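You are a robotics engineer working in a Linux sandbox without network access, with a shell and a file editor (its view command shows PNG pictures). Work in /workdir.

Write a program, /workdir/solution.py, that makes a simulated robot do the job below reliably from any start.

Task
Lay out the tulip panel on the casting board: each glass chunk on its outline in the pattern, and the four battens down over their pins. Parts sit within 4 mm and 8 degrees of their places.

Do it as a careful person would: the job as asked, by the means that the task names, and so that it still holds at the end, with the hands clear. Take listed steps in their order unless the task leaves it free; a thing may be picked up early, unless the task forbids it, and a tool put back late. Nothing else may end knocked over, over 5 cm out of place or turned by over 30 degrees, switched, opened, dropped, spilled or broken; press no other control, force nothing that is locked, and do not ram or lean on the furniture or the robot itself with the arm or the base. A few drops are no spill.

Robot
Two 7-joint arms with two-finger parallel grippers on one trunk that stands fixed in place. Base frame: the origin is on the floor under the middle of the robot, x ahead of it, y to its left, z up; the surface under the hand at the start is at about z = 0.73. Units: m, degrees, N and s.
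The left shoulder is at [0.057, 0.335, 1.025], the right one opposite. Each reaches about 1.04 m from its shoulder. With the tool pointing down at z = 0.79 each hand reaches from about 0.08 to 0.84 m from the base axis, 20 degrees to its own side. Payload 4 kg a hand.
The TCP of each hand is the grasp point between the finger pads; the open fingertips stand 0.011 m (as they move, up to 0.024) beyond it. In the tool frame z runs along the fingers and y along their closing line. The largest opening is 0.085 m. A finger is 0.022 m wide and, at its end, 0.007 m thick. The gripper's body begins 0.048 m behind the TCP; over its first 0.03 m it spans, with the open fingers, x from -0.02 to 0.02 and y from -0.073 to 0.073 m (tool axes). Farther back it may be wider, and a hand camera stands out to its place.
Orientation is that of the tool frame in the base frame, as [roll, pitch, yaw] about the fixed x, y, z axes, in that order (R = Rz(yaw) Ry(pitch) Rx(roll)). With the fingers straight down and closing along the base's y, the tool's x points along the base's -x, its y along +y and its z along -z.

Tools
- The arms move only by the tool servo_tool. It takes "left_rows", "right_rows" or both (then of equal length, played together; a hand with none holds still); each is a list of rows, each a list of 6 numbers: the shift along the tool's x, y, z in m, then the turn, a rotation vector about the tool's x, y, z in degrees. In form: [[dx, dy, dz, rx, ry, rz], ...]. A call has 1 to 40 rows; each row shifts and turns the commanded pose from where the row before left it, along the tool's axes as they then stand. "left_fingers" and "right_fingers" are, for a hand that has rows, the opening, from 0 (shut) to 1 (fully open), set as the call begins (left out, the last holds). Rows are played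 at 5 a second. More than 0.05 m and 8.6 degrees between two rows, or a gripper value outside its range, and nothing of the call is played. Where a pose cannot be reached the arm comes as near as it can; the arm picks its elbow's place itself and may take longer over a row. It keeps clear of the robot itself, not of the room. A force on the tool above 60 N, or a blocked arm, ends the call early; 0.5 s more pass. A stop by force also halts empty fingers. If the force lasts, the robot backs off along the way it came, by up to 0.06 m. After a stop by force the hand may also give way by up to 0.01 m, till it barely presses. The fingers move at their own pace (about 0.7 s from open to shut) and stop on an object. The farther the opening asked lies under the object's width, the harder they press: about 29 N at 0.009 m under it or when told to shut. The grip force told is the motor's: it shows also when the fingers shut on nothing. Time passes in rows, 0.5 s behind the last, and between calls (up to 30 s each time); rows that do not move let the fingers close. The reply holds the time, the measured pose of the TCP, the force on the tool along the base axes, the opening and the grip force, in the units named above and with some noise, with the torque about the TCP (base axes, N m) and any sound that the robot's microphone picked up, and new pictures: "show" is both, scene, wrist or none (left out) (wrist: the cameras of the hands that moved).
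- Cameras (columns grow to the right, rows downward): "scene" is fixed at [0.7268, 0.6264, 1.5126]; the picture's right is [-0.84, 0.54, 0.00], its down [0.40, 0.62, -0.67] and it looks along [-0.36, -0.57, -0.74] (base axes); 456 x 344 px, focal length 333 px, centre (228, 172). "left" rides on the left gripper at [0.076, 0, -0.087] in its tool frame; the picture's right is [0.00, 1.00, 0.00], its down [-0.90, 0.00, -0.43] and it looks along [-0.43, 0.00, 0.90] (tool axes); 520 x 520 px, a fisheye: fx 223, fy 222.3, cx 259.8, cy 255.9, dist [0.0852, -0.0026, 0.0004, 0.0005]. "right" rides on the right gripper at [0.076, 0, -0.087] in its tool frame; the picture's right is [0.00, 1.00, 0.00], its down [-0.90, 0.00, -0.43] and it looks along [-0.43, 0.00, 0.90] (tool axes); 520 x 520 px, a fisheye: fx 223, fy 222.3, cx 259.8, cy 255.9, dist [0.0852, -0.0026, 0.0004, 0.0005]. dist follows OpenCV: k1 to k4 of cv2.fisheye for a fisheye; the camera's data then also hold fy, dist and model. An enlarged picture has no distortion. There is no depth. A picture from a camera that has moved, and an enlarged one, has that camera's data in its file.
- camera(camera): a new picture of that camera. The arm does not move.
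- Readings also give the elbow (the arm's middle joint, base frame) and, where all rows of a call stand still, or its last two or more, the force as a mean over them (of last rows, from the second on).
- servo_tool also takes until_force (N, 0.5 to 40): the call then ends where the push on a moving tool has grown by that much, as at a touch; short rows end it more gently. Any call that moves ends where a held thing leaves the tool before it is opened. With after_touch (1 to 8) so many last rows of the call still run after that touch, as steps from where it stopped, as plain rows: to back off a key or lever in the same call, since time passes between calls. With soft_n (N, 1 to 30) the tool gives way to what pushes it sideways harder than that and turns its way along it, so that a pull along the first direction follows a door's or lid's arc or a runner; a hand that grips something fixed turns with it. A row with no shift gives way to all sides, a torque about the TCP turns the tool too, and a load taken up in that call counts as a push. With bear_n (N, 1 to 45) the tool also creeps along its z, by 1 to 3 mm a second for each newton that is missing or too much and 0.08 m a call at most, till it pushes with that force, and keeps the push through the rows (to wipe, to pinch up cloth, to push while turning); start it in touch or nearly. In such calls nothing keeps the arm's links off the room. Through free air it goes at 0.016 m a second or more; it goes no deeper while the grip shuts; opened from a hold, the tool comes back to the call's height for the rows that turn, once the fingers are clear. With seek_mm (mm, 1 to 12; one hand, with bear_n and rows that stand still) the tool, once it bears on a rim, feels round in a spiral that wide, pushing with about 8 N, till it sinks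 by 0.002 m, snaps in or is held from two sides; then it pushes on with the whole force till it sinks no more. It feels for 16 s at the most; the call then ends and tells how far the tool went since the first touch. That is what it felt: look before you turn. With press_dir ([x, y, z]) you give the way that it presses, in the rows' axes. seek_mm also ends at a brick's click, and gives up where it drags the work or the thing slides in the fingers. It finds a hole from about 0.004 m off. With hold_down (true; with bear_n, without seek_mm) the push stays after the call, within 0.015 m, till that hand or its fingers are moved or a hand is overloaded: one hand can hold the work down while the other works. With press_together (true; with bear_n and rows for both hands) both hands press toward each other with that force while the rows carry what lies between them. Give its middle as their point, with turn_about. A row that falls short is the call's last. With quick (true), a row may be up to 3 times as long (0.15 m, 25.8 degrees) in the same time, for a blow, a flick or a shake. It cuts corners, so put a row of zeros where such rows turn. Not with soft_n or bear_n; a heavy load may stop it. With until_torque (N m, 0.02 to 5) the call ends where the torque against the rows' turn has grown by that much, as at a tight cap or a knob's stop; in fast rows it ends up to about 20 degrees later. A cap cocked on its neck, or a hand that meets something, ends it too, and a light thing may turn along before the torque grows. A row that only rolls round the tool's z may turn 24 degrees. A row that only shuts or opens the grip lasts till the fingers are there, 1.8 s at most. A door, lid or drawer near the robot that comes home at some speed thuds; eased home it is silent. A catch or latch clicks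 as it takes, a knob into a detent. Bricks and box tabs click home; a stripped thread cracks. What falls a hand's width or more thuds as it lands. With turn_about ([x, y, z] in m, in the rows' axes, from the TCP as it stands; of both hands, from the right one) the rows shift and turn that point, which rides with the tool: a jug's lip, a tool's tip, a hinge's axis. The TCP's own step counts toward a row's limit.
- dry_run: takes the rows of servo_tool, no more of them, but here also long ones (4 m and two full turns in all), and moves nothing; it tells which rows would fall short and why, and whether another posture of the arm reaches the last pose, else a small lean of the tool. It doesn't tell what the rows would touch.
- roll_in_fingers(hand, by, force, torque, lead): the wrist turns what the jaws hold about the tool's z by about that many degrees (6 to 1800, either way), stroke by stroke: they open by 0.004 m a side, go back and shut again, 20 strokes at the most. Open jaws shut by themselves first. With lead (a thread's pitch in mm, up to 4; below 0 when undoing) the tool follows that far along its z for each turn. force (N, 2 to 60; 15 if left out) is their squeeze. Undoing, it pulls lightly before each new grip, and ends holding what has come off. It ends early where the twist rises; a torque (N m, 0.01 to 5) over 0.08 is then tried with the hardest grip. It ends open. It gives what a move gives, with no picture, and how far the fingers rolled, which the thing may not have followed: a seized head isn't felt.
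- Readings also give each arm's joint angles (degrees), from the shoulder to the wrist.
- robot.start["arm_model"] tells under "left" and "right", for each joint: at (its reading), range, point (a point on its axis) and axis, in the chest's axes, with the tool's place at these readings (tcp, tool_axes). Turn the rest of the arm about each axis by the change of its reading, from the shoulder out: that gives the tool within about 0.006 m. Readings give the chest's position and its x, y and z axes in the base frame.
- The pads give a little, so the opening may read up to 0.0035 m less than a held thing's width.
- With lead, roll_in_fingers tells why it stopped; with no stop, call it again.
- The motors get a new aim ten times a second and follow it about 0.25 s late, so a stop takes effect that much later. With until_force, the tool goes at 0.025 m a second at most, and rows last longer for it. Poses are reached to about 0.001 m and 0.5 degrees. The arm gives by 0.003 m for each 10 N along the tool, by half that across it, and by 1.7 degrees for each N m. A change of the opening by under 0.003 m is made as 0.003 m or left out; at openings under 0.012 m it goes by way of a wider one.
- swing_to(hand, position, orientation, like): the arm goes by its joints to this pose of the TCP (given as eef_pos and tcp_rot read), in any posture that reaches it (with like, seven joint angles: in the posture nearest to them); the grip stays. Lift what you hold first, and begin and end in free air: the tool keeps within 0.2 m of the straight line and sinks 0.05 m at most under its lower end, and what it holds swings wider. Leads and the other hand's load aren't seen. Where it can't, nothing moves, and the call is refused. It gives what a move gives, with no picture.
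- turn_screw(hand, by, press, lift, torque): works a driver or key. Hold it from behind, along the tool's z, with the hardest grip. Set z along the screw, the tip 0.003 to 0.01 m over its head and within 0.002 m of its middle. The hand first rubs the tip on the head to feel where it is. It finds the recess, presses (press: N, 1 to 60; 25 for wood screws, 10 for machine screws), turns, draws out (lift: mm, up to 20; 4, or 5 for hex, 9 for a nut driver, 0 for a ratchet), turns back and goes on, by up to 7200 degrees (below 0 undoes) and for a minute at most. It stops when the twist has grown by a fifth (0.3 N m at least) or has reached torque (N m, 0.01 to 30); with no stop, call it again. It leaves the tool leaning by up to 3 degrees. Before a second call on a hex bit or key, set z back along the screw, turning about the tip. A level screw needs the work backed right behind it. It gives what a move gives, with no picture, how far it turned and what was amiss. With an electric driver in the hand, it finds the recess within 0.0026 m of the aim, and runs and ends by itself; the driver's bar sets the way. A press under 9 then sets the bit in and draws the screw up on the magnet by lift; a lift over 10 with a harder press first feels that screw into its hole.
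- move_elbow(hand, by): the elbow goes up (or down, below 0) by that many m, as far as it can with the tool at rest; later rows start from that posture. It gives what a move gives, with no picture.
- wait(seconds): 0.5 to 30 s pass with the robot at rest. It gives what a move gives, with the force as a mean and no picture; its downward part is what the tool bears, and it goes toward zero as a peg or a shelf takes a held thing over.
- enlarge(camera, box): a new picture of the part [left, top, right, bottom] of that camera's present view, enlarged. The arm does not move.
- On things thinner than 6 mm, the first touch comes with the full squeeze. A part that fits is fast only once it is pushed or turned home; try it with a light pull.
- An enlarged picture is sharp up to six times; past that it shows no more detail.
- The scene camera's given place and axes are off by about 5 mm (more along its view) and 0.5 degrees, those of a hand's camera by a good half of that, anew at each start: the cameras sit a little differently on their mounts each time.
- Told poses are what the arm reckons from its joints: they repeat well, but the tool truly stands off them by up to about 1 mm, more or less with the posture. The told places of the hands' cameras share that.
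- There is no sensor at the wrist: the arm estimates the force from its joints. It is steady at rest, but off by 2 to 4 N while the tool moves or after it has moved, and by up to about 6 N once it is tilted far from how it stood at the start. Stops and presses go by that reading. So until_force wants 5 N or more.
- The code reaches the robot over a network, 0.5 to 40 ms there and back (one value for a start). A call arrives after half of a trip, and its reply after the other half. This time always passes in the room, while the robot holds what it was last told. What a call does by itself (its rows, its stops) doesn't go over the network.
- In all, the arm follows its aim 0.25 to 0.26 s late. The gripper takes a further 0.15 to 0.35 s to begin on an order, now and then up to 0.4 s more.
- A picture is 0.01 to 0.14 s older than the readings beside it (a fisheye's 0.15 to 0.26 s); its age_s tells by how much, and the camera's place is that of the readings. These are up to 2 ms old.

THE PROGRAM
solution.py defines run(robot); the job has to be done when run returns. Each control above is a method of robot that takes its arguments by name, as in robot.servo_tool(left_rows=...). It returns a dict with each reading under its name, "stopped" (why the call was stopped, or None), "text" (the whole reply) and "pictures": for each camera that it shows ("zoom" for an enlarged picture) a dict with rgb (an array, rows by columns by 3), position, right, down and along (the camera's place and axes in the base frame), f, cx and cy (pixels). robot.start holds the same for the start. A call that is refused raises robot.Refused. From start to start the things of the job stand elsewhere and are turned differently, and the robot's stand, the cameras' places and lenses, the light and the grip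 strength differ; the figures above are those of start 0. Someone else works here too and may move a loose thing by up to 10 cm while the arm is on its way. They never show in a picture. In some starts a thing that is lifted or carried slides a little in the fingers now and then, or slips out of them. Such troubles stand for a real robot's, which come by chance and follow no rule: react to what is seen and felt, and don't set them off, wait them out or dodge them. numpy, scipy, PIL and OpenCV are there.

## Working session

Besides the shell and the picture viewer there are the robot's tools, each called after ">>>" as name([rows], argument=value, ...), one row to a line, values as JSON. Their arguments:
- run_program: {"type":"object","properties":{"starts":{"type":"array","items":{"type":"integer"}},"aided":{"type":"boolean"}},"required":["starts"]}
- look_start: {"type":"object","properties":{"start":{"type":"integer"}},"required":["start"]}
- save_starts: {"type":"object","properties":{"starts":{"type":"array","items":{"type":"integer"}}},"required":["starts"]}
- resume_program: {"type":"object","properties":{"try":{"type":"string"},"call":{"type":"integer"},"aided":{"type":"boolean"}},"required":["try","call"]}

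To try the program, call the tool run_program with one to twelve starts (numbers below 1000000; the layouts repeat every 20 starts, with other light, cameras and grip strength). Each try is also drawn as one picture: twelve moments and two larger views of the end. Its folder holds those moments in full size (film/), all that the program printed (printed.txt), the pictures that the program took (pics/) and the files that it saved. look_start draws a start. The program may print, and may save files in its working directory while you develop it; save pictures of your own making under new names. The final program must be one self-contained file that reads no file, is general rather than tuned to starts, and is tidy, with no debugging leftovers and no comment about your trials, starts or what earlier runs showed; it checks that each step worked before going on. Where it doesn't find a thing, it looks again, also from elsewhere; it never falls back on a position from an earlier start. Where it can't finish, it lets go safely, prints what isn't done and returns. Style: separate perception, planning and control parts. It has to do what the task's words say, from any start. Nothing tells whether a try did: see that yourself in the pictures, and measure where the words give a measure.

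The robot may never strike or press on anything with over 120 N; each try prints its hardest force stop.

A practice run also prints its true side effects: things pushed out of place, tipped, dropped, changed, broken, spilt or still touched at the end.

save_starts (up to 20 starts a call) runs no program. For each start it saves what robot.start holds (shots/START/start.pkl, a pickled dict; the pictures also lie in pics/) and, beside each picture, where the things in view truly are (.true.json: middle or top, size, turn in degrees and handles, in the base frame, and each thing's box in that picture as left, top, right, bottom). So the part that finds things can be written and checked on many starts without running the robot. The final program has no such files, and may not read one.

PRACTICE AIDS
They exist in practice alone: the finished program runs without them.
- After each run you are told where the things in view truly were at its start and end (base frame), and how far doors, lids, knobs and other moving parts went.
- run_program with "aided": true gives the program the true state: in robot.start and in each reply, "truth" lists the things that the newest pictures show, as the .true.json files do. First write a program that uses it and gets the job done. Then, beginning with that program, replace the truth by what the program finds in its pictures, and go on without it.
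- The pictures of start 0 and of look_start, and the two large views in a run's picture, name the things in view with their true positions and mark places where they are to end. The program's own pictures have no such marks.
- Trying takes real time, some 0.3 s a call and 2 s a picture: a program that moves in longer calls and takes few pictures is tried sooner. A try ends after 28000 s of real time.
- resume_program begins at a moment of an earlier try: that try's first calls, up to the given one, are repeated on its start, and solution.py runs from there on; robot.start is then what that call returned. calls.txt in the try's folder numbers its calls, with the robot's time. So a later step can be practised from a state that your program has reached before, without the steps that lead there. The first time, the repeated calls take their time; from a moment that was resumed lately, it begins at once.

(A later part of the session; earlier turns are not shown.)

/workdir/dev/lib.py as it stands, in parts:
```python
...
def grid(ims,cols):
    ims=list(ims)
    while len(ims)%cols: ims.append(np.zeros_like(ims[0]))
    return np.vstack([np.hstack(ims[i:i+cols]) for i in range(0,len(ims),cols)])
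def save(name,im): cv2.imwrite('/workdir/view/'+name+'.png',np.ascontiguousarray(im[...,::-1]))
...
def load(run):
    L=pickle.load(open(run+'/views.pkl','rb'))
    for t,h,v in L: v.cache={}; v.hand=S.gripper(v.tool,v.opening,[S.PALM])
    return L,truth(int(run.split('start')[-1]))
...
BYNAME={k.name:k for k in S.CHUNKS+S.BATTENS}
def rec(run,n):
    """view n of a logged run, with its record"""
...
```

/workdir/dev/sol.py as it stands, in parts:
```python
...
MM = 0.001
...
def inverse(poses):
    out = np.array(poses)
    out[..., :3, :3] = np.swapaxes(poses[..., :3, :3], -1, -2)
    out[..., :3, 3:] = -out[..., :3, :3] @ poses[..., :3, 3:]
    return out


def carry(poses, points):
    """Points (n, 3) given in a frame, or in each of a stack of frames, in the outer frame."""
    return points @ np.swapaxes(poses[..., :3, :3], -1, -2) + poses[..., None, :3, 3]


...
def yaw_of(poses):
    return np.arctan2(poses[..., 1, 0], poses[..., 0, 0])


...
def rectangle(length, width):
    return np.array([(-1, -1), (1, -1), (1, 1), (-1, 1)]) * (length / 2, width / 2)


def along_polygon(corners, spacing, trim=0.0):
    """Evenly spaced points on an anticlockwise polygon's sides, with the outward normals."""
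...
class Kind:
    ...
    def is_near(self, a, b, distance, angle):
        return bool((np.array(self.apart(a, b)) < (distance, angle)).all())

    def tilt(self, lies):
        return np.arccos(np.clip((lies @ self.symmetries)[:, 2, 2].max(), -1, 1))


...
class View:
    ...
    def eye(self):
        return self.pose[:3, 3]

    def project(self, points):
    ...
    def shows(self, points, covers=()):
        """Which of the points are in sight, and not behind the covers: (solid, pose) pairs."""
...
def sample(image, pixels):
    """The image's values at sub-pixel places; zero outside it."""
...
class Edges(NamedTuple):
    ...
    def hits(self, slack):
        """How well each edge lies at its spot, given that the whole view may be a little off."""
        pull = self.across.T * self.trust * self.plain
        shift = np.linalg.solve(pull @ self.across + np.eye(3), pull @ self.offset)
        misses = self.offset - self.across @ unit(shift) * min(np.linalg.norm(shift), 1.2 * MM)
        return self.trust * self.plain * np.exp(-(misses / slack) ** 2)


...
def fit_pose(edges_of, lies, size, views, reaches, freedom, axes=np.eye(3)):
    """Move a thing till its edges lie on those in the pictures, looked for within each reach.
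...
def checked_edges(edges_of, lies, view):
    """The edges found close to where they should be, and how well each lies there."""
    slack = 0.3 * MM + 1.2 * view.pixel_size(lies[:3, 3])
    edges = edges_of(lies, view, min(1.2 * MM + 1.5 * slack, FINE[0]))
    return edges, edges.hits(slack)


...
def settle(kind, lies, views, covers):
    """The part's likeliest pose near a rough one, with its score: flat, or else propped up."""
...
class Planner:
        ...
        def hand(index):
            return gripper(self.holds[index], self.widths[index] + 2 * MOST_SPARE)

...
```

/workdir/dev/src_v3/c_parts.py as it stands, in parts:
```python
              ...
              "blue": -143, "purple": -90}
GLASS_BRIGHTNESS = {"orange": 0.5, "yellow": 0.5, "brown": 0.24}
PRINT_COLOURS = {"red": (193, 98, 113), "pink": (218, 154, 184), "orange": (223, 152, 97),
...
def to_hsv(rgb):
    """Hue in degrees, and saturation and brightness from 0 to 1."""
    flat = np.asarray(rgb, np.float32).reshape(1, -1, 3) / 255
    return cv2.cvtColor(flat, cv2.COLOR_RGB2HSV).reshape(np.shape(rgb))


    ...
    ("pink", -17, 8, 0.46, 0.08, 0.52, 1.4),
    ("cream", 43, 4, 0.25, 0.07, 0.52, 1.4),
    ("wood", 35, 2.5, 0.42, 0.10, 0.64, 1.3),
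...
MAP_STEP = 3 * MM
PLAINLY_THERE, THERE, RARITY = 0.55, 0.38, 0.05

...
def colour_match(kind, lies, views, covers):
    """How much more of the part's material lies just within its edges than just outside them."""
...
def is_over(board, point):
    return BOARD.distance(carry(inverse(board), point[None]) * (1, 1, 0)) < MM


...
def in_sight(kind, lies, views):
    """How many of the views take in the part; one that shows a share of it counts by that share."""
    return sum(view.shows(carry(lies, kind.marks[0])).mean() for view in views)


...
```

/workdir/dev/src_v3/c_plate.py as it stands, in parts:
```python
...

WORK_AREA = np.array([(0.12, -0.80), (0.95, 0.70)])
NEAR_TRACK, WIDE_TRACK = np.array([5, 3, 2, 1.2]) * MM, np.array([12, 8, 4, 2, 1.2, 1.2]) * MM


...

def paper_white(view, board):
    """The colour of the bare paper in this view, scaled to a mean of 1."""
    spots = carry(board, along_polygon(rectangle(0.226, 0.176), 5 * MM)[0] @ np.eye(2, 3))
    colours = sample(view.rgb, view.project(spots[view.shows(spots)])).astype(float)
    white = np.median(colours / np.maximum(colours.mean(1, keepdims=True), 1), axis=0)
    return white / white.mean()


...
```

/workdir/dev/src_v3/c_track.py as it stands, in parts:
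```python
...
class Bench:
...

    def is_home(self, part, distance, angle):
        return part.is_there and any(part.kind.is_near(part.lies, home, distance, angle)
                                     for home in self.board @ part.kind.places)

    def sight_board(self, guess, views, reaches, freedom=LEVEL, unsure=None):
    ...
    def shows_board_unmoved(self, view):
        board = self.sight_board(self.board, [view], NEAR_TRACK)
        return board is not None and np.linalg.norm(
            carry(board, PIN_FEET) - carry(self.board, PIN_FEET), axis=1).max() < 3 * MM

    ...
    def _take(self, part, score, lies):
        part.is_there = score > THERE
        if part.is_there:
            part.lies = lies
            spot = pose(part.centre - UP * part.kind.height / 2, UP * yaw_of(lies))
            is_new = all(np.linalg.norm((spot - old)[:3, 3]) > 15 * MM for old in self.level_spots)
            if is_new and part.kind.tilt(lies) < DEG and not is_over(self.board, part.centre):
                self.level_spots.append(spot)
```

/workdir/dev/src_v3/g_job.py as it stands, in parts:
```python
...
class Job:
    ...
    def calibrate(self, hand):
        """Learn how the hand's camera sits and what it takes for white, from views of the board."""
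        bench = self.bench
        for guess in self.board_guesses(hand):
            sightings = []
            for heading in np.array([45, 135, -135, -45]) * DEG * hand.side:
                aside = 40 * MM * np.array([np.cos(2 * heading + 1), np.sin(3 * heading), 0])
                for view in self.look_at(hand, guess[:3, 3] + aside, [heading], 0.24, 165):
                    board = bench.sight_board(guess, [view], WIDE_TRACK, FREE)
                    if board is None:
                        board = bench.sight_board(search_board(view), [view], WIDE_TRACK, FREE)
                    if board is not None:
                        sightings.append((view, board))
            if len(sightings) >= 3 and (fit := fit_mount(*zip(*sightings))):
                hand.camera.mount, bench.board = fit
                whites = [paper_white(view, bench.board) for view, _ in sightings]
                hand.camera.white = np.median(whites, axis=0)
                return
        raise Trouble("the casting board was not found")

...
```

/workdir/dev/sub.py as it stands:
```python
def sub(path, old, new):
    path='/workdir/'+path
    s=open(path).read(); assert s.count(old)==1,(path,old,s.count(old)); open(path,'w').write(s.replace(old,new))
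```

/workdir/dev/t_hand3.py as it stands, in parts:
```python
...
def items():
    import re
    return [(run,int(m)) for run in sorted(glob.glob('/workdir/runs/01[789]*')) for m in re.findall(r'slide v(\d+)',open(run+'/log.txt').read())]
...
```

View /workdir/view/x.png

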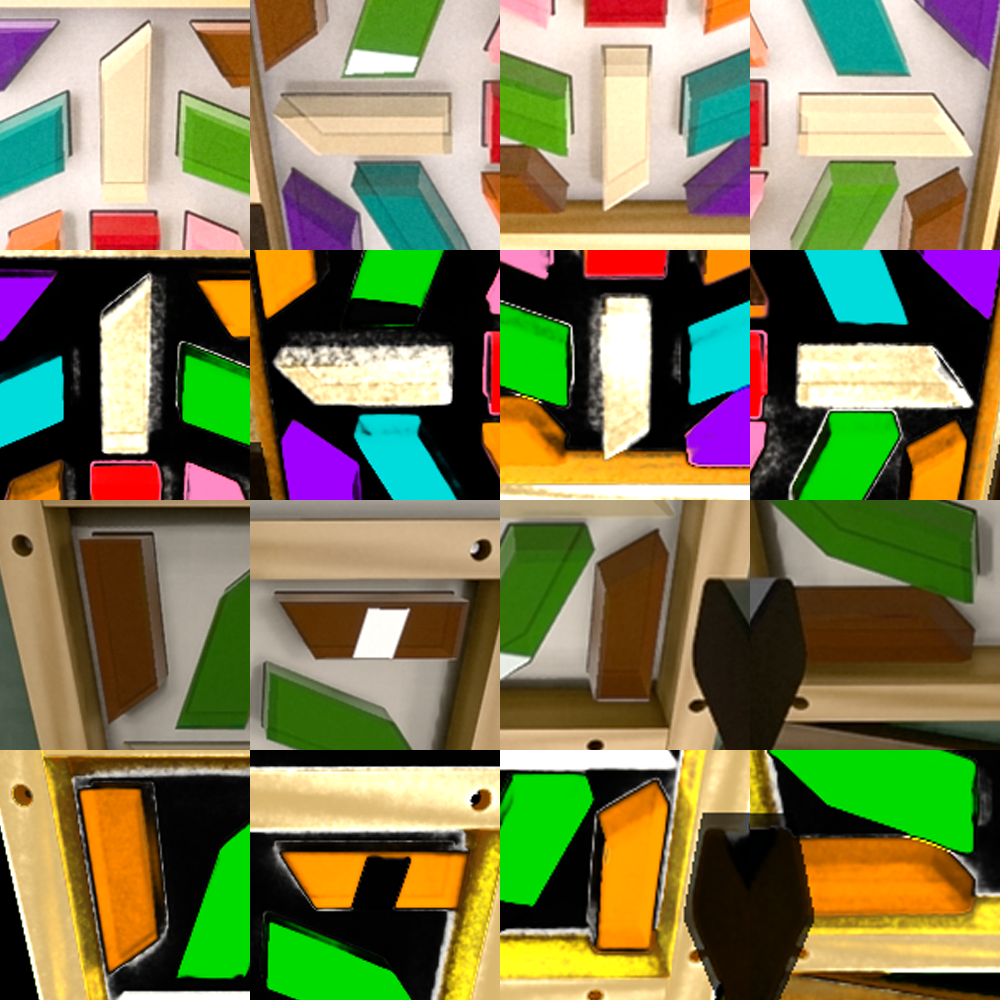

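```bash
cd /workdir/dev; cat sub.py; python - <<'E'
from sub import sub
sub('src/c_plate.py','''    """The colour of the bare paper in this view, scaled to a mean of 1."""
    spots = carry(board, along_polygon(rectangle(0.226, 0.176), 5 * MM)[0] @ np.eye(2, 3))
    colours = sample(view.rgb, view.project(spots[view.shows(spots)])).astype(float)
    white = np.median(colours / np.maximum(colours.mean(1, keepdims=True), 1), axis=0)
    return white / white.mean()
''','''    """The colour of the bare paper in this view, as a multiple of a plain, usual white."""
    spots = carry(board, along_polygon(rectangle(0.226, 0.176), 5 * MM)[0] @ np.eye(2, 3))
    colours = sample(view.rgb, view.project(spots[view.shows(spots)])) + 1.0
    brightness = colours.mean(1, keepdims=True)
    return np.median(colours / brightness, axis=0) * np.median(brightness) / USUAL_WHITE
''')
sub('src/c_plate.py','''WORK_AREA = np.array([(0.12, -0.80), (0.95, 0.70)])
''','''WORK_AREA = np.array([(0.12, -0.80), (0.95, 0.70)])
USUAL_WHITE = 195
''')
sub('src/c_parts.py','GLASS_BRIGHTNESS = {"orange": 0.5, "yellow": 0.5, "brown": 0.24}','GLASS_BRIGHTNESS = {"orange": 0.55, "yellow": 0.5, "brown": 0.265}')
E
cat > t_hue.py <<'E'
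from lib import *
from collections import defaultdict
D=defaultdict(list); cols=[k.colour for k in S.CHUNKS]+['wood']
for run in sorted(glob.glob('/workdir/runs/01[89]_*')+glob.glob('/workdir/runs/024_*')):
    N=len(glob.glob(run+'/views/*.pkl')); paper=defaultdict(list); V=[]
    for n in range(1,N+1):
        if n>16 and n%3: continue
        v=rec(run,n); st=v.d['stack']
        if any(s in st for s in('calibrate','measure','look_over_board')): V.append(v)
    B=[v for v in V if 'calibrate' not in v.d['stack']][0].board
    for v in V:
        h=v.d['hand']
        if 'calibrate' in v.d['stack']:
            sp=S.carry(B,S.along_polygon(S.rectangle(0.226,0.176),0.005)[0]@np.eye(2,3))
            paper[h].append(np.median(S.sample(v.rgb,v.project(sp[v.shows(sp)])).mean(1))/195); continue
        if not paper[h]: continue
        rgb=(v.rgb/v.camera.white/np.median(paper[h])).astype(np.float32)
        for name,P in v.d['parts']:
            k=BYNAME[name]
            if P is None or k.tilt(P)>0.02: continue
            pts=S.carry(P,k.marks[0][::3]*0.5)+S.UP*0.006
            if v.shows(pts).mean()<0.9 or np.linalg.norm(P[:3,3]-v.eye)>0.4: continue
            D[k.colour,run[-7:]+h[0],S.is_over(v.board,P[:3,3])].append(S.to_hsv(np.median(S.sample(rgb,v.project(pts)),0)))
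pickle.dump(dict(D),open('hue.pkl','wb'))
for c in cols:
  for on in False,True:
    M=np.array([np.median(np.array(x)+[0,0,0],0) for k,x in D.items() if k[0]==c and k[2]==on and len(x)>2])
    if c in('red','pink','blue','purple'): M[:,0]=(M[:,0]+180)%360-180
    q=lambda x:np.percentile(x,[0,10,50,90,100])
    print(f'{c:7s}','B' if on else 'T','H',q(M[:,0]).round(),'S',q(M[:,1]),'V',q(M[:,2]))
E
time python t_hue.py
```

```text
def sub(path, old, new):
    path='/workdir/'+path
    s=open(path).read(); assert s.count(old)==1,(path,old,s.count(old)); open(path,'w').write(s.replace(old,new))
blue    T H [-144. -144. -143. -143. -143.] S [0.94 0.94 0.97 0.98 0.98] V [0.39 0.4  0.4  0.45 0.46]
blue    B H [-143. -143. -142. -141. -140.] S [0.92 0.94 0.98 0.99 0.99] V [0.37 0.41 0.45 0.5  0.54]Traceback (most recent call last):
  File "/workdir/dev/t_hue.py", line 28, in <module>
    if c in('red','pink','blue','purple'): M[:,0]=(M[:,0]+180)%360-180
                                                   ~^^^^^
IndexError: too many indices for array: array is 1-dimensional, but 2 were indexed

real	0m29.466s
user	0m27.283s
sys	0m1.926s
```

```bash
cd /workdir/dev; python - <<'E'
from lib import *
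D=pickle.load(open('hue.pkl','rb')); cols=[k.colour for k in S.CHUNKS]+['wood']
for c in cols:
  for on in False,True:
    M=np.array([np.median(np.array(x),0) for k,x in D.items() if k[0]==c and k[2]==on and len(x)>1])
    if len(M)<2: continue
    if c in('red','pink','blue','purple'): M[:,0]=(M[:,0]+180)%360-180
    q=lambda x:np.percentile(x,[0,10,50,90,100])
    print(f'{c:7s}','B' if on else 'T',len(M),'H',q(M[:,0]).round(),'S',q(M[:,1]),'V',q(M[:,2]))
E
```

```text
blue    T 20 H [-145. -144. -144. -143. -138.] S [0.73 0.96 0.98 0.99 0.99] V [0.34 0.36 0.39 0.46 0.54]
blue    B 43 H [-143. -143. -142. -141. -140.] S [0.92 0.94 0.98 0.99 0.99] V [0.37 0.42 0.45 0.5  0.54]
pink    B 43 H [-23. -22. -21. -19. -15.] S [0.43 0.45 0.47 0.49 0.53] V [0.54 0.58 0.6  0.64 0.76]
orange  T 2 H [25. 25. 26. 27. 28.] S [0.99 1.   1.   1.   1.  ] V [0.5  0.51 0.54 0.57 0.58]
orange  B 42 H [24. 25. 25. 26. 26.] S [0.96 0.98 0.99 1.   1.  ] V [0.53 0.57 0.6  0.64 0.73]
red     T 5 H [-74. -46.  -4.  -4.  -3.] S [0.52 0.67 0.96 0.97 0.98] V [0.36 0.36 0.38 0.42 0.44]
red     B 42 H [ -7.  -6.  -4.  -2. 179.] S [0.93 0.95 0.97 0.99 0.99] V [0.37 0.38 0.41 0.43 0.51]
yellow  T 8 H [44. 45. 46. 47. 48.] S [0.61 0.85 0.98 0.99 0.99] V [0.56 0.56 0.63 0.69 0.71]
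yellow  B 40 H [44. 46. 47. 48. 48.] S [0.65 0.97 0.99 0.99 1.  ] V [0.57 0.59 0.64 0.69 0.75]
cream   T 17 H [38. 40. 43. 44. 45.] S [0.22 0.23 0.25 0.28 0.29] V [0.46 0.49 0.54 0.61 0.79]
cream   B 41 H [33. 43. 44. 44. 45.] S [0.21 0.22 0.23 0.26 0.28] V [0.59 0.61 0.63 0.68 0.76]
green   T 6 H [95. 95. 98. 99. 99.] S [0.92 0.94 0.96 0.97 0.98] V [0.31 0.31 0.32 0.37 0.38]
green   B 40 H [ 97.  98. 100. 102. 104.] S [0.9  0.91 0.96 0.98 0.98] V [0.32 0.33 0.36 0.38 0.42]
teal    T 14 H [178. 179. 180. 180. 181.] S [0.95 0.97 0.99 1.   1.  ] V [0.26 0.27 0.29 0.32 0.39]
teal    B 39 H [179. 180. 180. 181. 181.] S [0.94 0.97 0.99 1.   1.  ] V [0.31 0.32 0.34 0.36 0.39]
brown   T 18 H [27. 27. 28. 30. 30.] S [0.92 0.96 0.98 0.99 0.99] V [0.22 0.24 0.26 0.29 0.31]
brown   B 38 H [26. 27. 28. 29. 30.] S [0.9  0.93 0.97 0.98 0.99] V [0.25 0.26 0.29 0.31 0.37]
purple  T 8 H [-90. -90. -89. -87. -85.] S [0.87 0.89 0.92 0.95 0.95] V [0.33 0.33 0.36 0.38 0.41]
purple  B 37 H [-118.  -97.  -91.  -89.  -86.] S [0.26 0.61 0.88 0.93 0.95] V [0.35 0.37 0.4  0.5  0.76]
wood    T 25 H [30. 35. 35. 36. 38.] S [0.38 0.4  0.42 0.46 0.48] V [0.59 0.61 0.66 0.7  0.73]
wood    B 24 H [30. 35. 35. 36. 37.] S [0.34 0.38 0.42 0.46 0.49] V [0.56 0.61 0.68 0.72 0.76]
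```

```bash
cd /workdir/dev; python - <<'E'
from lib import *
for run in ['024_start85','024_start88','018_start71']:
  N=len(glob.glob('/workdir/runs/'+run+'/views/*.pkl')); B=rec(run,16).board; c=0
  for n in range(1,N+1):
    v=rec(run,n); st=v.d['stack']
    if v.d['hand']!='right' or not any(s in st for s in('calibrate','measure','look_over_board')): continue
    b=B if 'calibrate' in st else v.board
    sp=S.carry(b,S.along_polygon(S.rectangle(0.226,0.176),0.005)[0]@np.eye(2,3)); ok=v.shows(sp,v.covers)
    if ok.sum()<50: continue
    c+=1
    if c>4 and c%(9 if '85' in run else 15): continue
    col=S.sample(v.rgb,v.project(sp[ok])).astype(float)
    print(run[-2:],n,st[-1][:9],np.median(col,0),np.median(col/col.mean(1,keepdims=True),0).round(3).tolist(),'pic mean',v.rgb.mean((0,1)).round())
E
```

```text
85 1 calibrate [254.  233.5 215. ] [1.069, 0.997, 0.932] pic mean [148. 138. 121.]
85 2 calibrate [254. 253. 237.] [1.028, 1.011, 0.962] pic mean [146. 136. 117.]
85 3 calibrate [254. 250. 231.] [1.039, 1.022, 0.949] pic mean [136. 130. 111.]
85 4 calibrate [253.  241.  220.5] [1.057, 1.013, 0.933] pic mean [126. 118. 103.]
85 135 measure [243. 227. 209.] [1.066, 0.99, 0.945] pic mean [124. 116. 101.]
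85 146 measure [236. 219. 211.] [1.061, 0.988, 0.951] pic mean [113.  95.  74.]
85 180 measure [254. 253. 237.] [1.025, 1.016, 0.961] pic mean [149. 142. 121.]
88 1 calibrate [173. 164. 153.] [1.054, 1.009, 0.938] pic mean [89. 87. 76.]
88 2 calibrate [162.  155.  144.5] [1.055, 1.009, 0.936] pic mean [75. 74. 64.]
88 3 calibrate [141. 134. 124.] [1.055, 1.007, 0.938] pic mean [59. 60. 52.]
88 4 calibrate [154. 148. 138.] [1.055, 1.008, 0.937] pic mean [74. 73. 63.]
71 1 calibrate [237. 219. 207.] [1.073, 0.991, 0.937] pic mean [123. 117. 106.]
71 2 calibrate [254.  249.  236.5] [1.032, 1.009, 0.958] pic mean [127. 122. 112.]
71 3 calibrate [244.5 227.  215. ] [1.07, 0.99, 0.94] pic mean [110. 107.  98.]
71 4 calibrate [219.  201.5 190. ] [1.075, 0.99, 0.934] pic mean [102.  96.  88.]
71 92 measure [203.5 188.5 178.5] [1.07, 0.991, 0.938] pic mean [117. 107.  98.]
```

```bash
cd /workdir/dev; python - <<'E'
from sub import sub
sub('src/c_plate.py','''def paper_white(view, board):
    """The colour of the bare paper in this view, as a multiple of a plain, usual white."""
    spots = carry(board, along_polygon(rectangle(0.226, 0.176), 5 * MM)[0] @ np.eye(2, 3))
    colours = sample(view.rgb, view.project(spots[view.shows(spots)])) + 1.0
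    brightness = colours.mean(1, keepdims=True)
    return np.median(colours / brightness, axis=0) * np.median(brightness) / USUAL_WHITE
''','''def paper_white(views, board):
    """The colour of the bare paper in these views, as a multiple of the usual white."""
    spots = carry(board, along_polygon(rectangle(0.226, 0.176), 5 * MM)[0] @ np.eye(2, 3))
    colours = 1.0 + np.vstack([sample(view.rgb, view.project(spots[view.shows(spots)]))
                               for view in views])
    darker = colours[colours.sum(1) <= np.percentile(colours.sum(1), 25)]  # Least overexposed.
    tint = np.median(darker / darker.mean(1, keepdims=True), axis=0)
    return tint * np.median((colours / tint).max(1)) / USUAL_WHITE
''')
sub('src/g_job.py','''                whites = [paper_white(view, bench.board) for view, _ in sightings]
                hand.camera.white = np.median(whites, axis=0)
''','''                hand.camera.white = paper_white([view for view, _ in sightings], bench.board)
''')
E
cat > t_white.py <<'E'
from lib import *
W={}
for run in sorted(glob.glob('/workdir/runs/01[89]_*')+glob.glob('/workdir/runs/024_*')):
    V=[rec(run,n) for n in range(1,20)]
    B=[v for v in V if 'calibrate' not in v.d['stack']][0].board
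    s=run[-11:]
    for h in S.HANDS:
        cal=[v for v in V if 'calibrate' in v.d['stack'] and v.d['hand']==h]; sv=[v for v in V if 'survey' in v.d['stack'] and v.d['hand']==h][0]
        w=W[run[-11:],h]=S.paper_white(cal,B); s+=f'  {w.mean():.2f} {(w/w.mean()-sv.camera.white).round(3).tolist()}'
    print(s)
pickle.dump(W,open('white.pkl','wb'))
E
python t_white.py
```

```text
018_start62  0.98 [0.013, -0.0, -0.013]  0.88 [0.009, 0.003, -0.012]
018_start66  0.99 [0.007, 0.003, -0.01]  0.88 [0.008, 0.002, -0.011]
018_start67  0.93 [0.002, 0.005, -0.007]  0.89 [0.005, 0.004, -0.009]
018_start69  1.10 [-0.002, 0.002, -0.0]  0.92 [0.005, 0.002, -0.007]
018_start71  1.34 [0.029, -0.002, -0.027]  1.14 [0.007, 0.002, -0.009]
018_start72  1.00 [0.005, 0.002, -0.007]  0.99 [0.003, 0.003, -0.006]
018_start73  1.02 [0.007, 0.004, -0.011]  0.96 [0.009, 0.002, -0.011]
018_start75  0.96 [0.008, 0.002, -0.01]  0.96 [0.013, 0.002, -0.015]
019_start74  0.83 [0.019, 0.002, -0.021]  0.96 [0.008, 0.002, -0.01]
019_start76  1.20 [0.011, -0.001, -0.011]  1.10 [0.009, 0.002, -0.012]
019_start77  0.96 [0.006, 0.003, -0.008]  1.06 [0.003, 0.001, -0.004]
019_start78  1.05 [0.001, 0.001, -0.001]  1.09 [0.007, 0.002, -0.009]
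019_start79  1.05 [0.009, 0.002, -0.011]  1.08 [0.005, 0.002, -0.008]
019_start80  0.97 [0.004, 0.003, -0.007]  0.92 [0.012, 0.002, -0.014]
019_start81  0.98 [0.01, 0.004, -0.014]  1.05 [0.008, 0.003, -0.011]
019_start90  0.99 [0.001, -0.0, -0.001]  1.13 [-0.056, -0.001, 0.057]
024_start76  1.20 [0.01, -0.0, -0.011]  1.10 [0.01, 0.002, -0.011]
024_start82  1.00 [0.013, 0.002, -0.015]  1.11 [0.005, 0.002, -0.007]
024_start83  1.05 [0.006, 0.003, -0.009]  1.10 [0.006, 0.002, -0.008]
024_start84  1.03 [0.011, 0.001, -0.013]  1.06 [0.007, 0.001, -0.008]
024_start85  1.06 [-0.029, -0.0, 0.029]  1.28 [0.018, -0.021, 0.006]
024_start88  1.08 [-0.003, 0.003, -0.0]  0.75 [-0.001, 0.003, -0.002]
024_start93  0.89 [0.004, 0.005, -0.009]  0.87 [0.004, 0.004, -0.008]
024_start99  0.97 [0.002, 0.003, -0.006]  0.96 [0.003, 0.004, -0.007]
```

```bash
cd /workdir/dev; python - <<'E'
from sub import sub
sub('src/c_plate.py','''    darker = colours[colours.sum(1) <= np.percentile(colours.sum(1), 25)]  # Least overexposed.
    tint = np.median(darker / darker.mean(1, keepdims=True), axis=0)
''','''    exposure = colours.sum(1)
    unclipped = colours[(colours.max(1) < 252) | (exposure <= np.percentile(exposure, 25))]
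    tint = np.median(unclipped / unclipped.mean(1, keepdims=True), axis=0)
''')
sub('src/c_parts.py','''    ("cream", 43, 4, 0.25, 0.07, 0.52, 1.4),''','''    ("cream", 42, 4.5, 0.25, 0.07, 0.55, 1.4),''')
E
python t_white.py | grep -E 'start(71|85|90|76|74)'
cat > t_norm.py <<'E'
from lib import *
from collections import defaultdict
import copy
runs=['018_start71','024_start85','024_start88','019_start74','018_start62','019_start90','024_start83','024_start93']
W=pickle.load(open('white.pkl','rb'))
cols=[k.colour for k in S.CHUNKS]+['wood','b@o','o@b']
R=defaultdict(list)
for run in runs:
    N=len(glob.glob('/workdir/runs/'+run+'/views/*.pkl')); V=[]
    for n in range(1,N+1):
        v=rec(run,n); st=v.d['stack']
        if 'survey' in st or ('measure' in st and n%4==0): V.append(v)
    first=[v for v in V if 'measure' in v.d['stack']][0]
    for v in V:
        parts=first.d['parts'] if v.d['current'] is None else v.d['parts']
        v.camera.white=W[run,v.d['hand']]
        for i,(name,P) in enumerate(parts):
            k=BYNAME[name]
            if P is None or S.in_sight(k,P,[v])<0.95 or np.linalg.norm(P[:3,3]-v.eye)>0.42: continue
            cov=[(BYNAME[n].solid,Q) for j,(n,Q) in enumerate(parts) if j!=i and Q is not None and np.linalg.norm((Q-P)[:3,3])<0.09]
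            R[run,v.d['hand'],k.colour].append(S.colour_match(k,P,[v],cov))
            if k.colour in('brown','orange'):
                k2=copy.copy(k); k2.colour='orange' if k.colour=='brown' else 'brown'
                R[run,v.d['hand'],k2.colour[0]+'@'+k.colour[0]].append(S.colour_match(k2,P,[v],cov))
        v.cache={}
print(' '*13,*[f'{c[:5]:>6s}' for c in cols])
for run in runs:
  for h in S.HANDS: print(f'{run[-7:]} {h[0]} med',*[f"{np.median(R[run,h,k]):6.2f}" if R[run,h,k] else '     -' for k in cols])
for q in 5,50,95: print(f'all       p{q:<2}',*[f"{np.percentile(sum((R[r,h,k] for r in runs for h in S.HANDS),[]),q):6.2f}" for k in cols])
E
time python t_norm.py 2>&1 | tail -30
```

```text
018_start71  1.34 [0.029, -0.002, -0.026]  1.13 [0.005, 0.001, -0.006]
019_start74  0.82 [0.006, -0.0, -0.006]  0.95 [-0.0, 0.0, -0.0]
019_start76  1.20 [0.011, -0.001, -0.01]  1.09 [0.003, 0.0, -0.003]
019_start90  0.99 [0.004, 0.001, -0.005]  1.08 [0.001, 0.0, -0.001]
024_start76  1.20 [0.009, -0.001, -0.009]  1.10 [0.002, 0.0, -0.002]
024_start85  1.04 [-0.005, -0.001, 0.006]  1.27 [0.014, -0.021, 0.01]
                blue   pink  orang    red  yello  cream  green   teal  brown  purpl   wood    b@o    o@b
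start71 l med   0.88   0.86   0.70   0.86   0.83   0.85   0.80   0.88   0.51   0.90      -   0.25   0.10
start71 r med   0.76   0.64   0.62   0.63   0.70   0.65   0.75   0.76   0.49   0.71   0.76   0.08   0.31
start85 l med   0.84   0.89   0.71   0.79   0.80   0.80   0.78   0.78   0.44   0.83      -   0.10   0.31
start85 r med   0.78   0.75   0.69   0.78   0.70   0.63   0.75   0.66   0.58   0.76   0.72   0.10   0.46
start88 l med   0.88   0.83   0.84   0.86   0.81   0.82   0.75   0.81   0.71   0.86   0.82   0.16   0.11
start88 r med   0.81   0.74   0.72   0.84   0.68   0.62   0.70   0.80   0.41   0.78   0.75   0.07   0.28
start74 l med   0.89   0.81   0.84   0.88   0.88   0.78   0.88   0.79   0.77   0.93      -   0.18   0.30
start74 r med   0.84   0.83   0.82   0.81   0.71   0.71   0.83   0.71   0.34   0.82   0.77   0.12   0.22
start62 l med   0.88   0.84   0.81   0.86   0.86   0.81   0.86   0.87   0.72   0.91      -   0.15   0.27
start62 r med   0.84   0.74   0.78   0.85   0.76   0.83   0.79   0.75   0.67   0.67   0.71   0.13   0.43
start90 l med   0.88   0.85   0.85   0.85   0.88   0.73   0.88   0.86   0.74   0.77      -   0.09   0.32
start90 r med   0.78   0.66   0.72   0.72   0.74   0.83   0.60   0.73   0.51   0.76   0.54   0.12   0.24
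start83 l med   0.88   0.87   0.69   0.82   0.84   0.82   0.82   0.83   0.69   0.82      -   0.14   0.18
start83 r med   0.75   0.76   0.71   0.72   0.73   0.81   0.79   0.75   0.54   0.75   0.77   0.06   0.20
start93 l med   0.83   0.82   0.72   0.86   0.86   0.86   0.81   0.87   0.79   0.90      -   0.22   0.16
start93 r med   0.87   0.81   0.76   0.83   0.69   0.75   0.71   0.80   0.41   0.86   0.78   0.08   0.28
all       p5    0.64   0.56   0.52   0.57   0.62   0.47   0.60   0.39   0.29   0.61   0.46   0.06   0.09
all       p50   0.83   0.78   0.72   0.82   0.76   0.75   0.79   0.75   0.64   0.82   0.73   0.11   0.24
all       p95   0.93   0.91   0.87   0.90   0.89   0.87   0.89   0.89   0.82   0.92   0.85   0.35   0.67
real	1m24.242s
user	1m20.351s
sys	0m3.820s
```

```bash
cd /workdir/dev; cat > t_ghost.py <<'E'
from lib import *
from collections import defaultdict
W=pickle.load(open('white.pkl','rb')); R=defaultdict(list)
for run in sorted({r for r,h in W}):
    N=len(glob.glob('/workdir/runs/'+run+'/views/*.pkl')); done=0; n=16
    while n<N and done<3:
        n+=1; a=rec(run,n)
        if n==N: break
        b=rec(run,n+1)
        if not(a.d['stack'][-1]==b.d['stack'][-1]=='measure' and a.d['hand']==b.d['hand'] and a.d['current']==b.d['current']): continue
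        P=[Q for nm,Q in a.d['parts'] if nm==a.d['current']][0]
        if P is None or not S.is_over(a.board,P[:3,3]): continue
        for v in a,b: v.camera.white=W[run,v.d['hand']]
        for k in S.CHUNKS+S.BATTENS:
            for home in a.board@k.places:
                if any(Q is not None and S.is_over(a.board,Q[:3,3]) for nm,Q in a.d['parts'] if nm==k.name) or np.linalg.norm((home-P)[:3,3])>0.11: continue
                s,L=S.settle(k,home,[a,b],a.covers)
                if k.is_near(L,home,0.004,8*S.DEG): R[k.name].append(s)
        done+=1; n+=22
for k,x in R.items(): print(k,len(x),np.percentile(x,[50,90,100]))
E
time python t_ghost.py
```

```text
green chunk 36 [0.   0.01 0.01]
short batten 39 [0. 0. 0.]
teal chunk 19 [0.01 0.01 0.02]
long batten 27 [0. 0. 0.]
pink chunk 5 [-0. -0.  0.]
red chunk 21 [0.02 0.06 0.08]
cream chunk 13 [0. 0. 0.]
yellow chunk 3 [0.01 0.02 0.02]
purple chunk 3 [0.   0.05 0.06]
brown chunk 2 [0. 0. 0.]
real	1m14.746s
user	1m13.551s
sys	0m1.199s
```

```bash
cd /workdir; python - <<'E'
import pickle,numpy as np
s=pickle.load(open('shots/0/start.pkl','rb')); print(s['arm_model']['left']['range'],s['arm_model']['right']['range'])
E
grep -h "NOT unmoved" -A4 runs/01[89]_*/log.txt runs/024_*/log.txt | grep -E "NOT|board [lr]" | cut -c1-120 | head -40; grep -c "LOAD" runs/024_*/log.txt
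```

```text
[[-175.0, 175.0], [-126.0, 126.0], [-175.0, 175.0], [2.0, 145.0], [-175.0, 175.0], [-117.0, 117.0], [-175.0, 175.0]] [[-175.0, 175.0], [-126.0, 126.0], [-175.0, 175.0], [2.0, 145.0], [-175.0, 175.0], [-117.0, 117.0], [-175.0, 175.0]]
 1342 r 873 c319   board NOT unmoved v114
 1358 r 882 c323   board r v115,116 [448.9 -66.7 747.9] y-91.96 err[-0.1  0.3]
 1389 r 903 c331   board r v117,118 [447.9 -67.4 747.9] y-92.00 err[-1.1 -0.4]
 1252 r 952 c358   board NOT unmoved v133
 1268 r 965 c362   NO board r v134,135 [473.3 -54.4 748.3] y-86.46 err[ -4.7 -13.4]
 1269 r 965 c362   board r v134,135 [478.5 -40.8 748.3] y-84.45 err[0.5 0.2]
  439 r 285 c108   board NOT unmoved v42
  455 r 292 c112   board l v43,44 [491.5  -2.7 748.2] y-89.00 err[0.5 1.3]
  489 r 320 c120   board l v45,46 [491.1  -3.3 748.2] y-89.03 err[0.1 0.7]
  962 r 669 c241   board NOT unmoved v90
  973 r 678 c245   board r v91,92 [ 447.5 -168.6  748.2] y12.55 err[0.5 0.4]
  993 r 702 c253   board r v93,94 [ 447.  -168.8  748.2] y12.54 err[0.  0.2]
  931 r 650 c248   board NOT unmoved v95
  943 r 658 c252   board r v96,97 [473.9 -54.  748.3] y-86.46 err[-0.1  1. ]
  973 r 681 c260   board r v98,99 [474.  -54.3 748.3] y-86.45 err[-0.   0.7]
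 1085 r 818 c297   board NOT unmoved v107
 1098 r 825 c301   board r v108,109 [406.5  29.2 748.1] y-176.98 err[-1.5  0.2]
 1123 r 848 c309   board r v110,111 [407.9  28.6 748.1] y-177.00 err[-0.1 -0.4]
 1225 r 925 c340   board NOT unmoved v123
 1239 r 934 c344   board r v124,125 [407.4  29.1 748.1] y-176.97 err[-0.6  0.1]
 1268 r 960 c352   board r v126,127 [406.8  29.4 748.1] y-176.94 err[-1.2  0.4]
  390 r 224 c73    board NOT unmoved v32
  400 r 231 c77    board l v33,34 [426.3 -88.9 748. ] y-172.22 err[1.3 0.1]
  426 r 253 c85    board l v35,36 [425.8 -89.  748. ] y-172.14 err[ 0.8 -0. ]
  604 r 384 c137   board NOT unmoved v55
  617 r 391 c141   board l v56,57 [426.6 -89.2 748. ] y-172.24 err[ 1.6 -0.2]
  643 r 414 c149   board l v58,59 [426.2 -88.7 748. ] y-172.17 err[1.2 0.3]
 1357 r 994 c364   board NOT unmoved v132
 1373 r1004 c368   board r v133,134 [425.6 -89.8 748. ] y-172.49 err[ 0.6 -0.8]
 1399 r1030 c376   board r v135,136 [424.9 -89.6 748. ] y-172.57 err[-0.1 -0.6]
 1576 r1180 c427   board NOT unmoved v158
 1587 r1187 c431   board r v159,160 [425.  -89.4 748. ] y-172.53 err[ 0.  -0.4]
 1615 r1211 c439   board r v161,162 [425.  -89.2 748. ] y-172.54 err[-0.  -0.2]
  533 r 327 c123   board NOT unmoved v49
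  546 r 336 c127   board l v50,51 [520.1 -79.9 748. ] y11.32 err[-0.9 -0.9]
  569 r 355 c135   board l v52,53 [520.3 -80.  748. ] y11.43 err[-0.7 -1. ]
runs/024_start76/log.txt:0
runs/024_start82/log.txt:0
runs/024_start83/log.txt:2
runs/024_start84/log.txt:0
runs/024_start85/log.txt:3
runs/024_start88/log.txt:0
runs/024_start93/log.txt:1
runs/024_start99/log.txt:1
```

```bash
cd /workdir/dev; cat > t_unm.py <<'E'
from lib import *
import re
from functools import partial
ims=[]
for run in sorted(glob.glob('/workdir/runs/01[89]_*')+glob.glob('/workdir/runs/024_*')):
    for m in re.finditer(r'board NOT unmoved v(\d+)',open(run+'/log.txt').read()):
        v=rec(run,int(m[1])); B=v.d['board']
        riders=[(BYNAME[n],S.inverse(B)@P) for n,P in v.d['parts'] if P is not None and S.is_over(B,P[:3,3])]
        e=partial(S.board_edges,riders,[]); b=S.fit_pose(e,B,0.1,[v],S.NEAR_TRACK,S.LEVEL); ed,hits=S.checked_edges(e,b,v)
        d=np.linalg.norm(S.carry(b,S.PIN_FEET)-S.carry(B,S.PIN_FEET),axis=1).max()
        print(run[-11:],m[1],v.d['load'][0],len(riders),f'hits {hits.sum():.0f} of {ed.trust.sum():.0f} moved {d*1000:.1f}',(b-B)[:3,3]*1000,round(np.degrees(S.yaw_of(b)-S.yaw_of(B)),2))
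        im=v.rgb.copy()
        for X,h in zip(ed.spots,hits/np.maximum(ed.trust,1e-9)): cv2.circle(im,tuple(v.project(X[None])[0].round().astype(int)),1,(0,255,0) if h>0.4 else (255,0,0),-1)
        ims.append(im[40:400,80:440])
save('x',grid(ims[:9],3))
E
python t_unm.py
```

```text
018_start69 114 long batten 13 hits 107 of 144 moved 3.1 [ 0.43 -2.42  0.  ] 0.3
019_start76 133 long batten 12 hits 80 of 216 moved 10.3 [ 5.83 -0.86  0.  ] 1.91
019_start81 42 red chunk 3 hits 312 of 331 moved 3.1 [0.46 2.12 0.  ] -0.45
019_start90 90 brown chunk 8 hits 81 of 99 moved 3.1 [-0.12  2.29  0.  ] 0.35
024_start76 95 short batten 10 hits 177 of 214 moved 3.1 [-1.47 -1.06  0.  ] 0.55
024_start83 107 short batten 11 hits 136 of 188 moved 3.4 [3.05 0.78 0.  ] 0.15
024_start83 123 long batten 13 hits 150 of 202 moved 3.5 [-0.38  3.14  0.  ] 0.16
024_start85 32 blue chunk 0 hits 256 of 397 moved 3.8 [2.66 0.66 0.  ] 0.51
024_start85 55 red chunk 3 hits 74 of 103 moved 3.4 [-0.47  1.82  0.  ] 0.65
024_start85 132 purple chunk 9 hits 93 of 113 moved 3.5 [-2.17 -0.89  0.  ] -0.55
024_start85 158 short batten 11 hits 127 of 172 moved 3.1 [1.87 2.04 0.  ] 0.16
024_start88 49 yellow chunk 4 hits 109 of 127 moved 3.1 [-0.24 -2.88  0.  ] 0.09
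```

View /workdir/view/x.png

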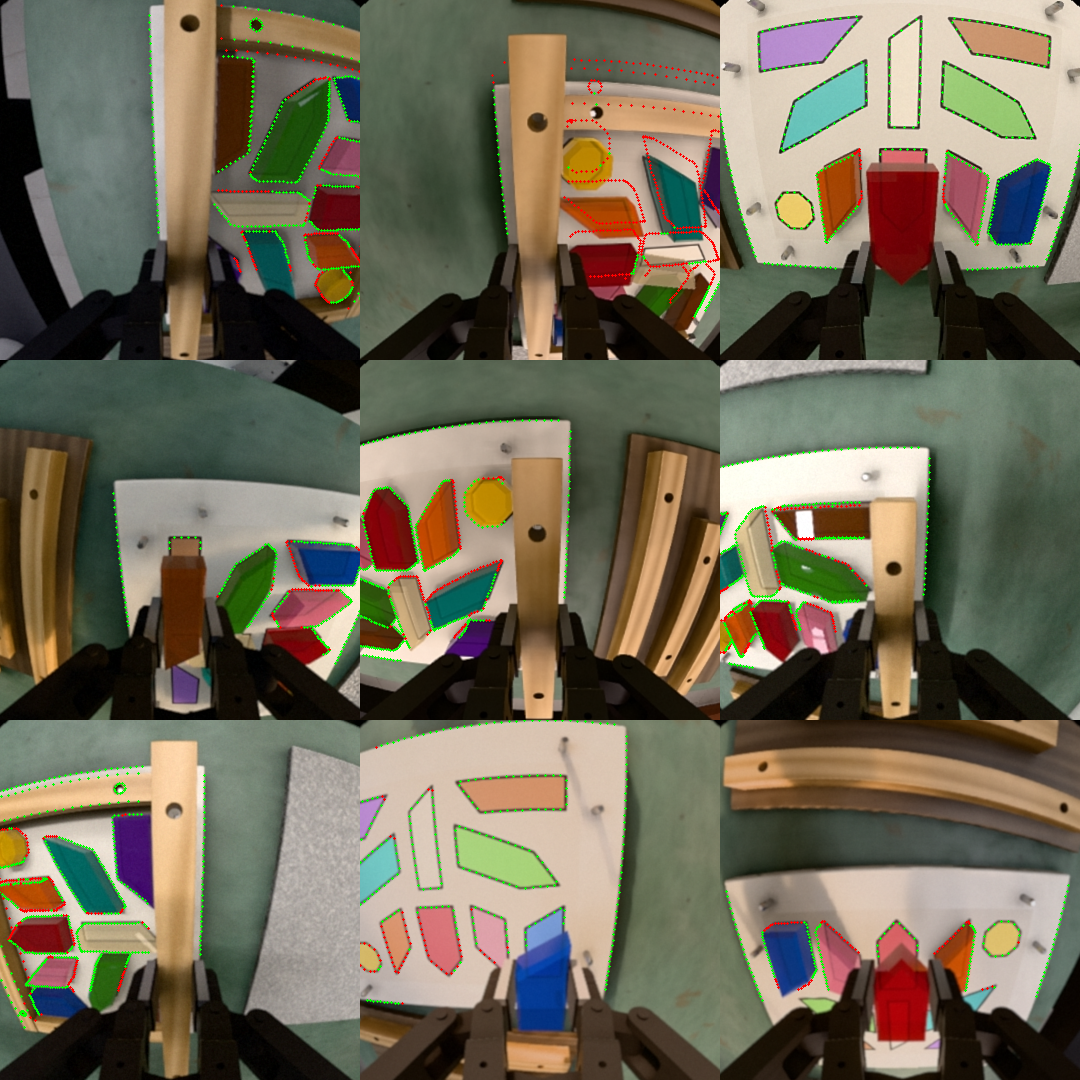

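```bash
cd /workdir/dev; python - <<'E'
from sub import sub
sub('src/c_track.py','axis=1).max() < 3 * MM','axis=1).max() < 4.5 * MM')
sub('src/c_track.py','''        part.is_there = score > THERE
''','''        is_in_place = lies is not None and self.is_place_of(part.kind, lies, 4 * MM, 8 * DEG)
        part.is_there = score > (FAINTLY_THERE if is_in_place else THERE)
''')
sub('src/c_track.py','''    def is_home(self, part, distance, angle):
        return part.is_there and any(part.kind.is_near(part.lies, home, distance, angle)
                                     for home in self.board @ part.kind.places)
''','''    def is_place_of(self, kind, lies, distance, angle):
        return any(kind.is_near(lies, home, distance, angle) for home in self.board @ kind.places)

    def is_home(self, part, distance, angle):
        return part.is_there and self.is_place_of(part.kind, part.lies, distance, angle)
''')
sub('src/c_parts.py','PLAINLY_THERE, THERE, RARITY = 0.55, 0.38, 0.05','PLAINLY_THERE, THERE, FAINTLY_THERE, RARITY = 0.55, 0.38, 0.27, 0.05')
E
cat t_plan.py; cat t_rests.py; cat t_real.py; time python t_plan.py 2>&1 | tail -40
```

```text
from lib import *
import pickle
FOUND={}
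def parts_of(s):
    T=truth(s); B=true_board(T); out=[]
    for t in T:
        if t['name'] not in KIND: continue
        k=KIND[t['name']]; P=true_pose(t); o=k.solid.outline; mid=(o.min(0)+o.max(0))/2
        if t['tilt']>80:
            best=None
            for r in k.rests[1:]:
                if abs(r[2,2])>0.1: continue
                z=S.carry(r,np.array([[*mid,0]]))[0]
                e=min(abs(t['centre'][2]-z[2]-l) for l in (0.73,0.74))
                if best is None or e<best[0]: best=(e,r,z)
            _,r,z=best; R=S.pose(rotvec=S.UP*(np.radians(t['yaw'])-S.yaw_of(r)))@r; R[:3,3]=0
            P=S.shifted(R,np.array(t['centre'])-S.carry(R,np.array([[*mid,0]]))[0])
        elif t['tilt']>2:
            f=[q for q in T if q['name']==('batten board' if k.is_batten else 'felt board')]
            f=np.array(f[0]['centre']) if f else B[:3,3]+[0,-0.29 if k.is_batten else 0.31,0]
            d=(np.array(t['centre'])-f)[:2]/[0.131,0.157]; a=np.argmax(abs(d)); u=np.zeros(3); u[a]=np.sign(d[a])
            if k.is_batten: u=P[:3,1]*np.sign(P[1,1])*-1
            P=S.turned(P,np.cross(S.UP,u)*np.radians(t['tilt'])); P=S.shifted(P,S.UP*(0.73-S.lowest([(k.solid,P)])))
        out.append([k,P,t['tilt']])
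    order=S.CHUNKS+S.BATTENS[::-1]
    return sorted(out,key=lambda p:order.index(p[0])),B
def lean(T): return round(np.degrees(np.arccos(-T[2,2].clip(-1,1))))
def chains_of(s):
    r=pickle.load(open(f'/workdir/shots/{s}/start.pkl','rb')); chest=S.frame(r['chest position'],*r['chest axes'][:2])
    return {h:S.Chain(r['arm_model'][h],chest) for h in S.HANDS}
if __name__=='__main__':
  for s in map(int,sys.argv[1:]):
    P,B=parts_of(s); C=chains_of(s); line=[]; t0=time.time()
    for p in P:
        k,lies,tl=p; t1=time.time()
        pl=S.Planner(k,[(q[0].solid,q[1]) for q in P if q is not p],B,C)
        goals=pl.free(np.array([B@pc@sy for pc in k.places for sy in k.symmetries]),-0.002)
        m=pl.move(lies,goals)
        if m is None: line.append(f'{k.name[:4]}(t{tl}):NONE'); p[1]=goals[0]; continue
        def d(g,at):
            tip=S.carry(g.hold,S.UP[None]*S.tip_reach(g.width))[0]
            return f'{g.hand[0]}{lean(at@g.hold)}/{(g.opening-g.width)*500:.0f}'
        tip=S.carry(m.put.hold,S.UP[None]*S.tip_reach(m.put.width))[0]
        if s<2 or tl or m.take.hand!=('right' if k.is_batten else 'left') or lean(m.goal@m.put.hold) or m.take.opening-m.take.width<0.009 or time.time()-t1>4:
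          line.append(f'{k.name[:4]}(t{tl}):{d(m.take,lies)}>{d(m.put,m.goal)} d{(k.height/2-tip[2])*1000:.0f} o{np.hypot(*tip[:2])*1000:.0f} room{pl.fit_in(m.goal@m.put.hold,m.put.width,pl.floors(),0)[1]*1000:.1f} c{pl.costs[np.abs(pl.holds-m.put.hold).sum((1,2)).argmin()]:.1f} {time.time()-t1:.0f}s')
        p[1]=m.goal
    print(s,round(time.time()-t0),' | '.join(line),flush=True)
from lib import *
from t_plan import *
import res
class R: start=pickle.load(open('/workdir/shots/16/start.pkl','rb')); Refused=Exception
job=res.rebuilt(S,R,'019_start76',160)
B=job.bench
for p in B.parts: p.lies=min((B.board@pl for pl in p.kind.places),key=lambda h:np.linalg.norm((h-p.lies)[:3,3]))
def test(p,spot):
    home=p.lies; k=p.kind; out=[]
    for r in k.rests:
        t=time.time(); p.lies=spot@S.pose(rotvec=S.UP*0.7)@r; pl=job.planner(p); H=pl.free(B.homes(p)); m=pl.move(p.lies,H)
        res_='H' if m else None
        if not m:
            m=pl.move(p.lies,pl.parking(B.level_spots,S.MEETING_PLACE,k.rests[:1])); res_='U' if m else None
        if not m:
            sides=[q for q in k.rests if abs(q[2,2])<0.5]
            m=pl.move(p.lies,pl.parking(B.level_spots,S.MEETING_PLACE,sides)); res_='S' if m else 'NONE'
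        out.append(f"t{np.degrees(k.tilt(p.lies)):.0f}:{res_}{'2' if m and m.meeting is not None else ''}({time.time()-t:.0f})")
    p.lies=home; print(k.name,*out,flush=True)
for p in B.parts[:4]: test(p,B.level_spots[1])
for p in B.parts[:4]: p.is_there=False; p.lies=None
for p in B.parts[4:]: test(p,B.level_spots[7])
"""replans every first pick of logged runs from the measured state"""
from lib import *
from t_plan import *
def d(g,at):
    tip=S.carry(g.hold,S.UP[None]*S.tip_reach(g.width))[0]
    return f'{g.hand[0]}{lean(at@g.hold)}/{(g.opening-g.width)*500:.0f} o{np.hypot(*tip[:2])*1000:.0f}'
for run in sys.argv[1:]:
  for r in sorted(glob.glob('/workdir/runs/'+run+'*')):
    s=int(r.split('start')[-1]); C=chains_of(s%20); out=[]; seen=set()
    for f in sorted(glob.glob(r+'/views/*')):
        D=pickle.load(open(f,'rb'))
        if D['stack'][-2:]!=['pick','look'] and D['stack'][-1:]!=['pick'] or D['load']: continue
        B=S.Bench(); B.board=D['board']
        for p,(n,P) in zip(B.parts,D['parts']): p.lies=P; p.is_there=P is not None
        p=min((p for p in B.present() if p.kind.name==D['current']),key=lambda p:np.linalg.norm(p.centre-S.backed(D['tool'],-0.08)[:3,3]))
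        if p.kind.tilt(p.lies)<0.05: continue
        pl=S.Planner(p.kind,B.obstacles(p),B.board,C); m=pl.move(p.lies,pl.free(B.homes(p)))
        out.append(f"{p.kind.name[:4]}(t{np.degrees(p.kind.tilt(p.lies)):.0f}):"+(d(m.take,p.lies)+'>'+d(m.put,m.goal) if m else 'NONE'))
    print(s,' | '.join(out),flush=True)
real	0m0.849s
user	0m0.932s
sys	0m0.121s
```

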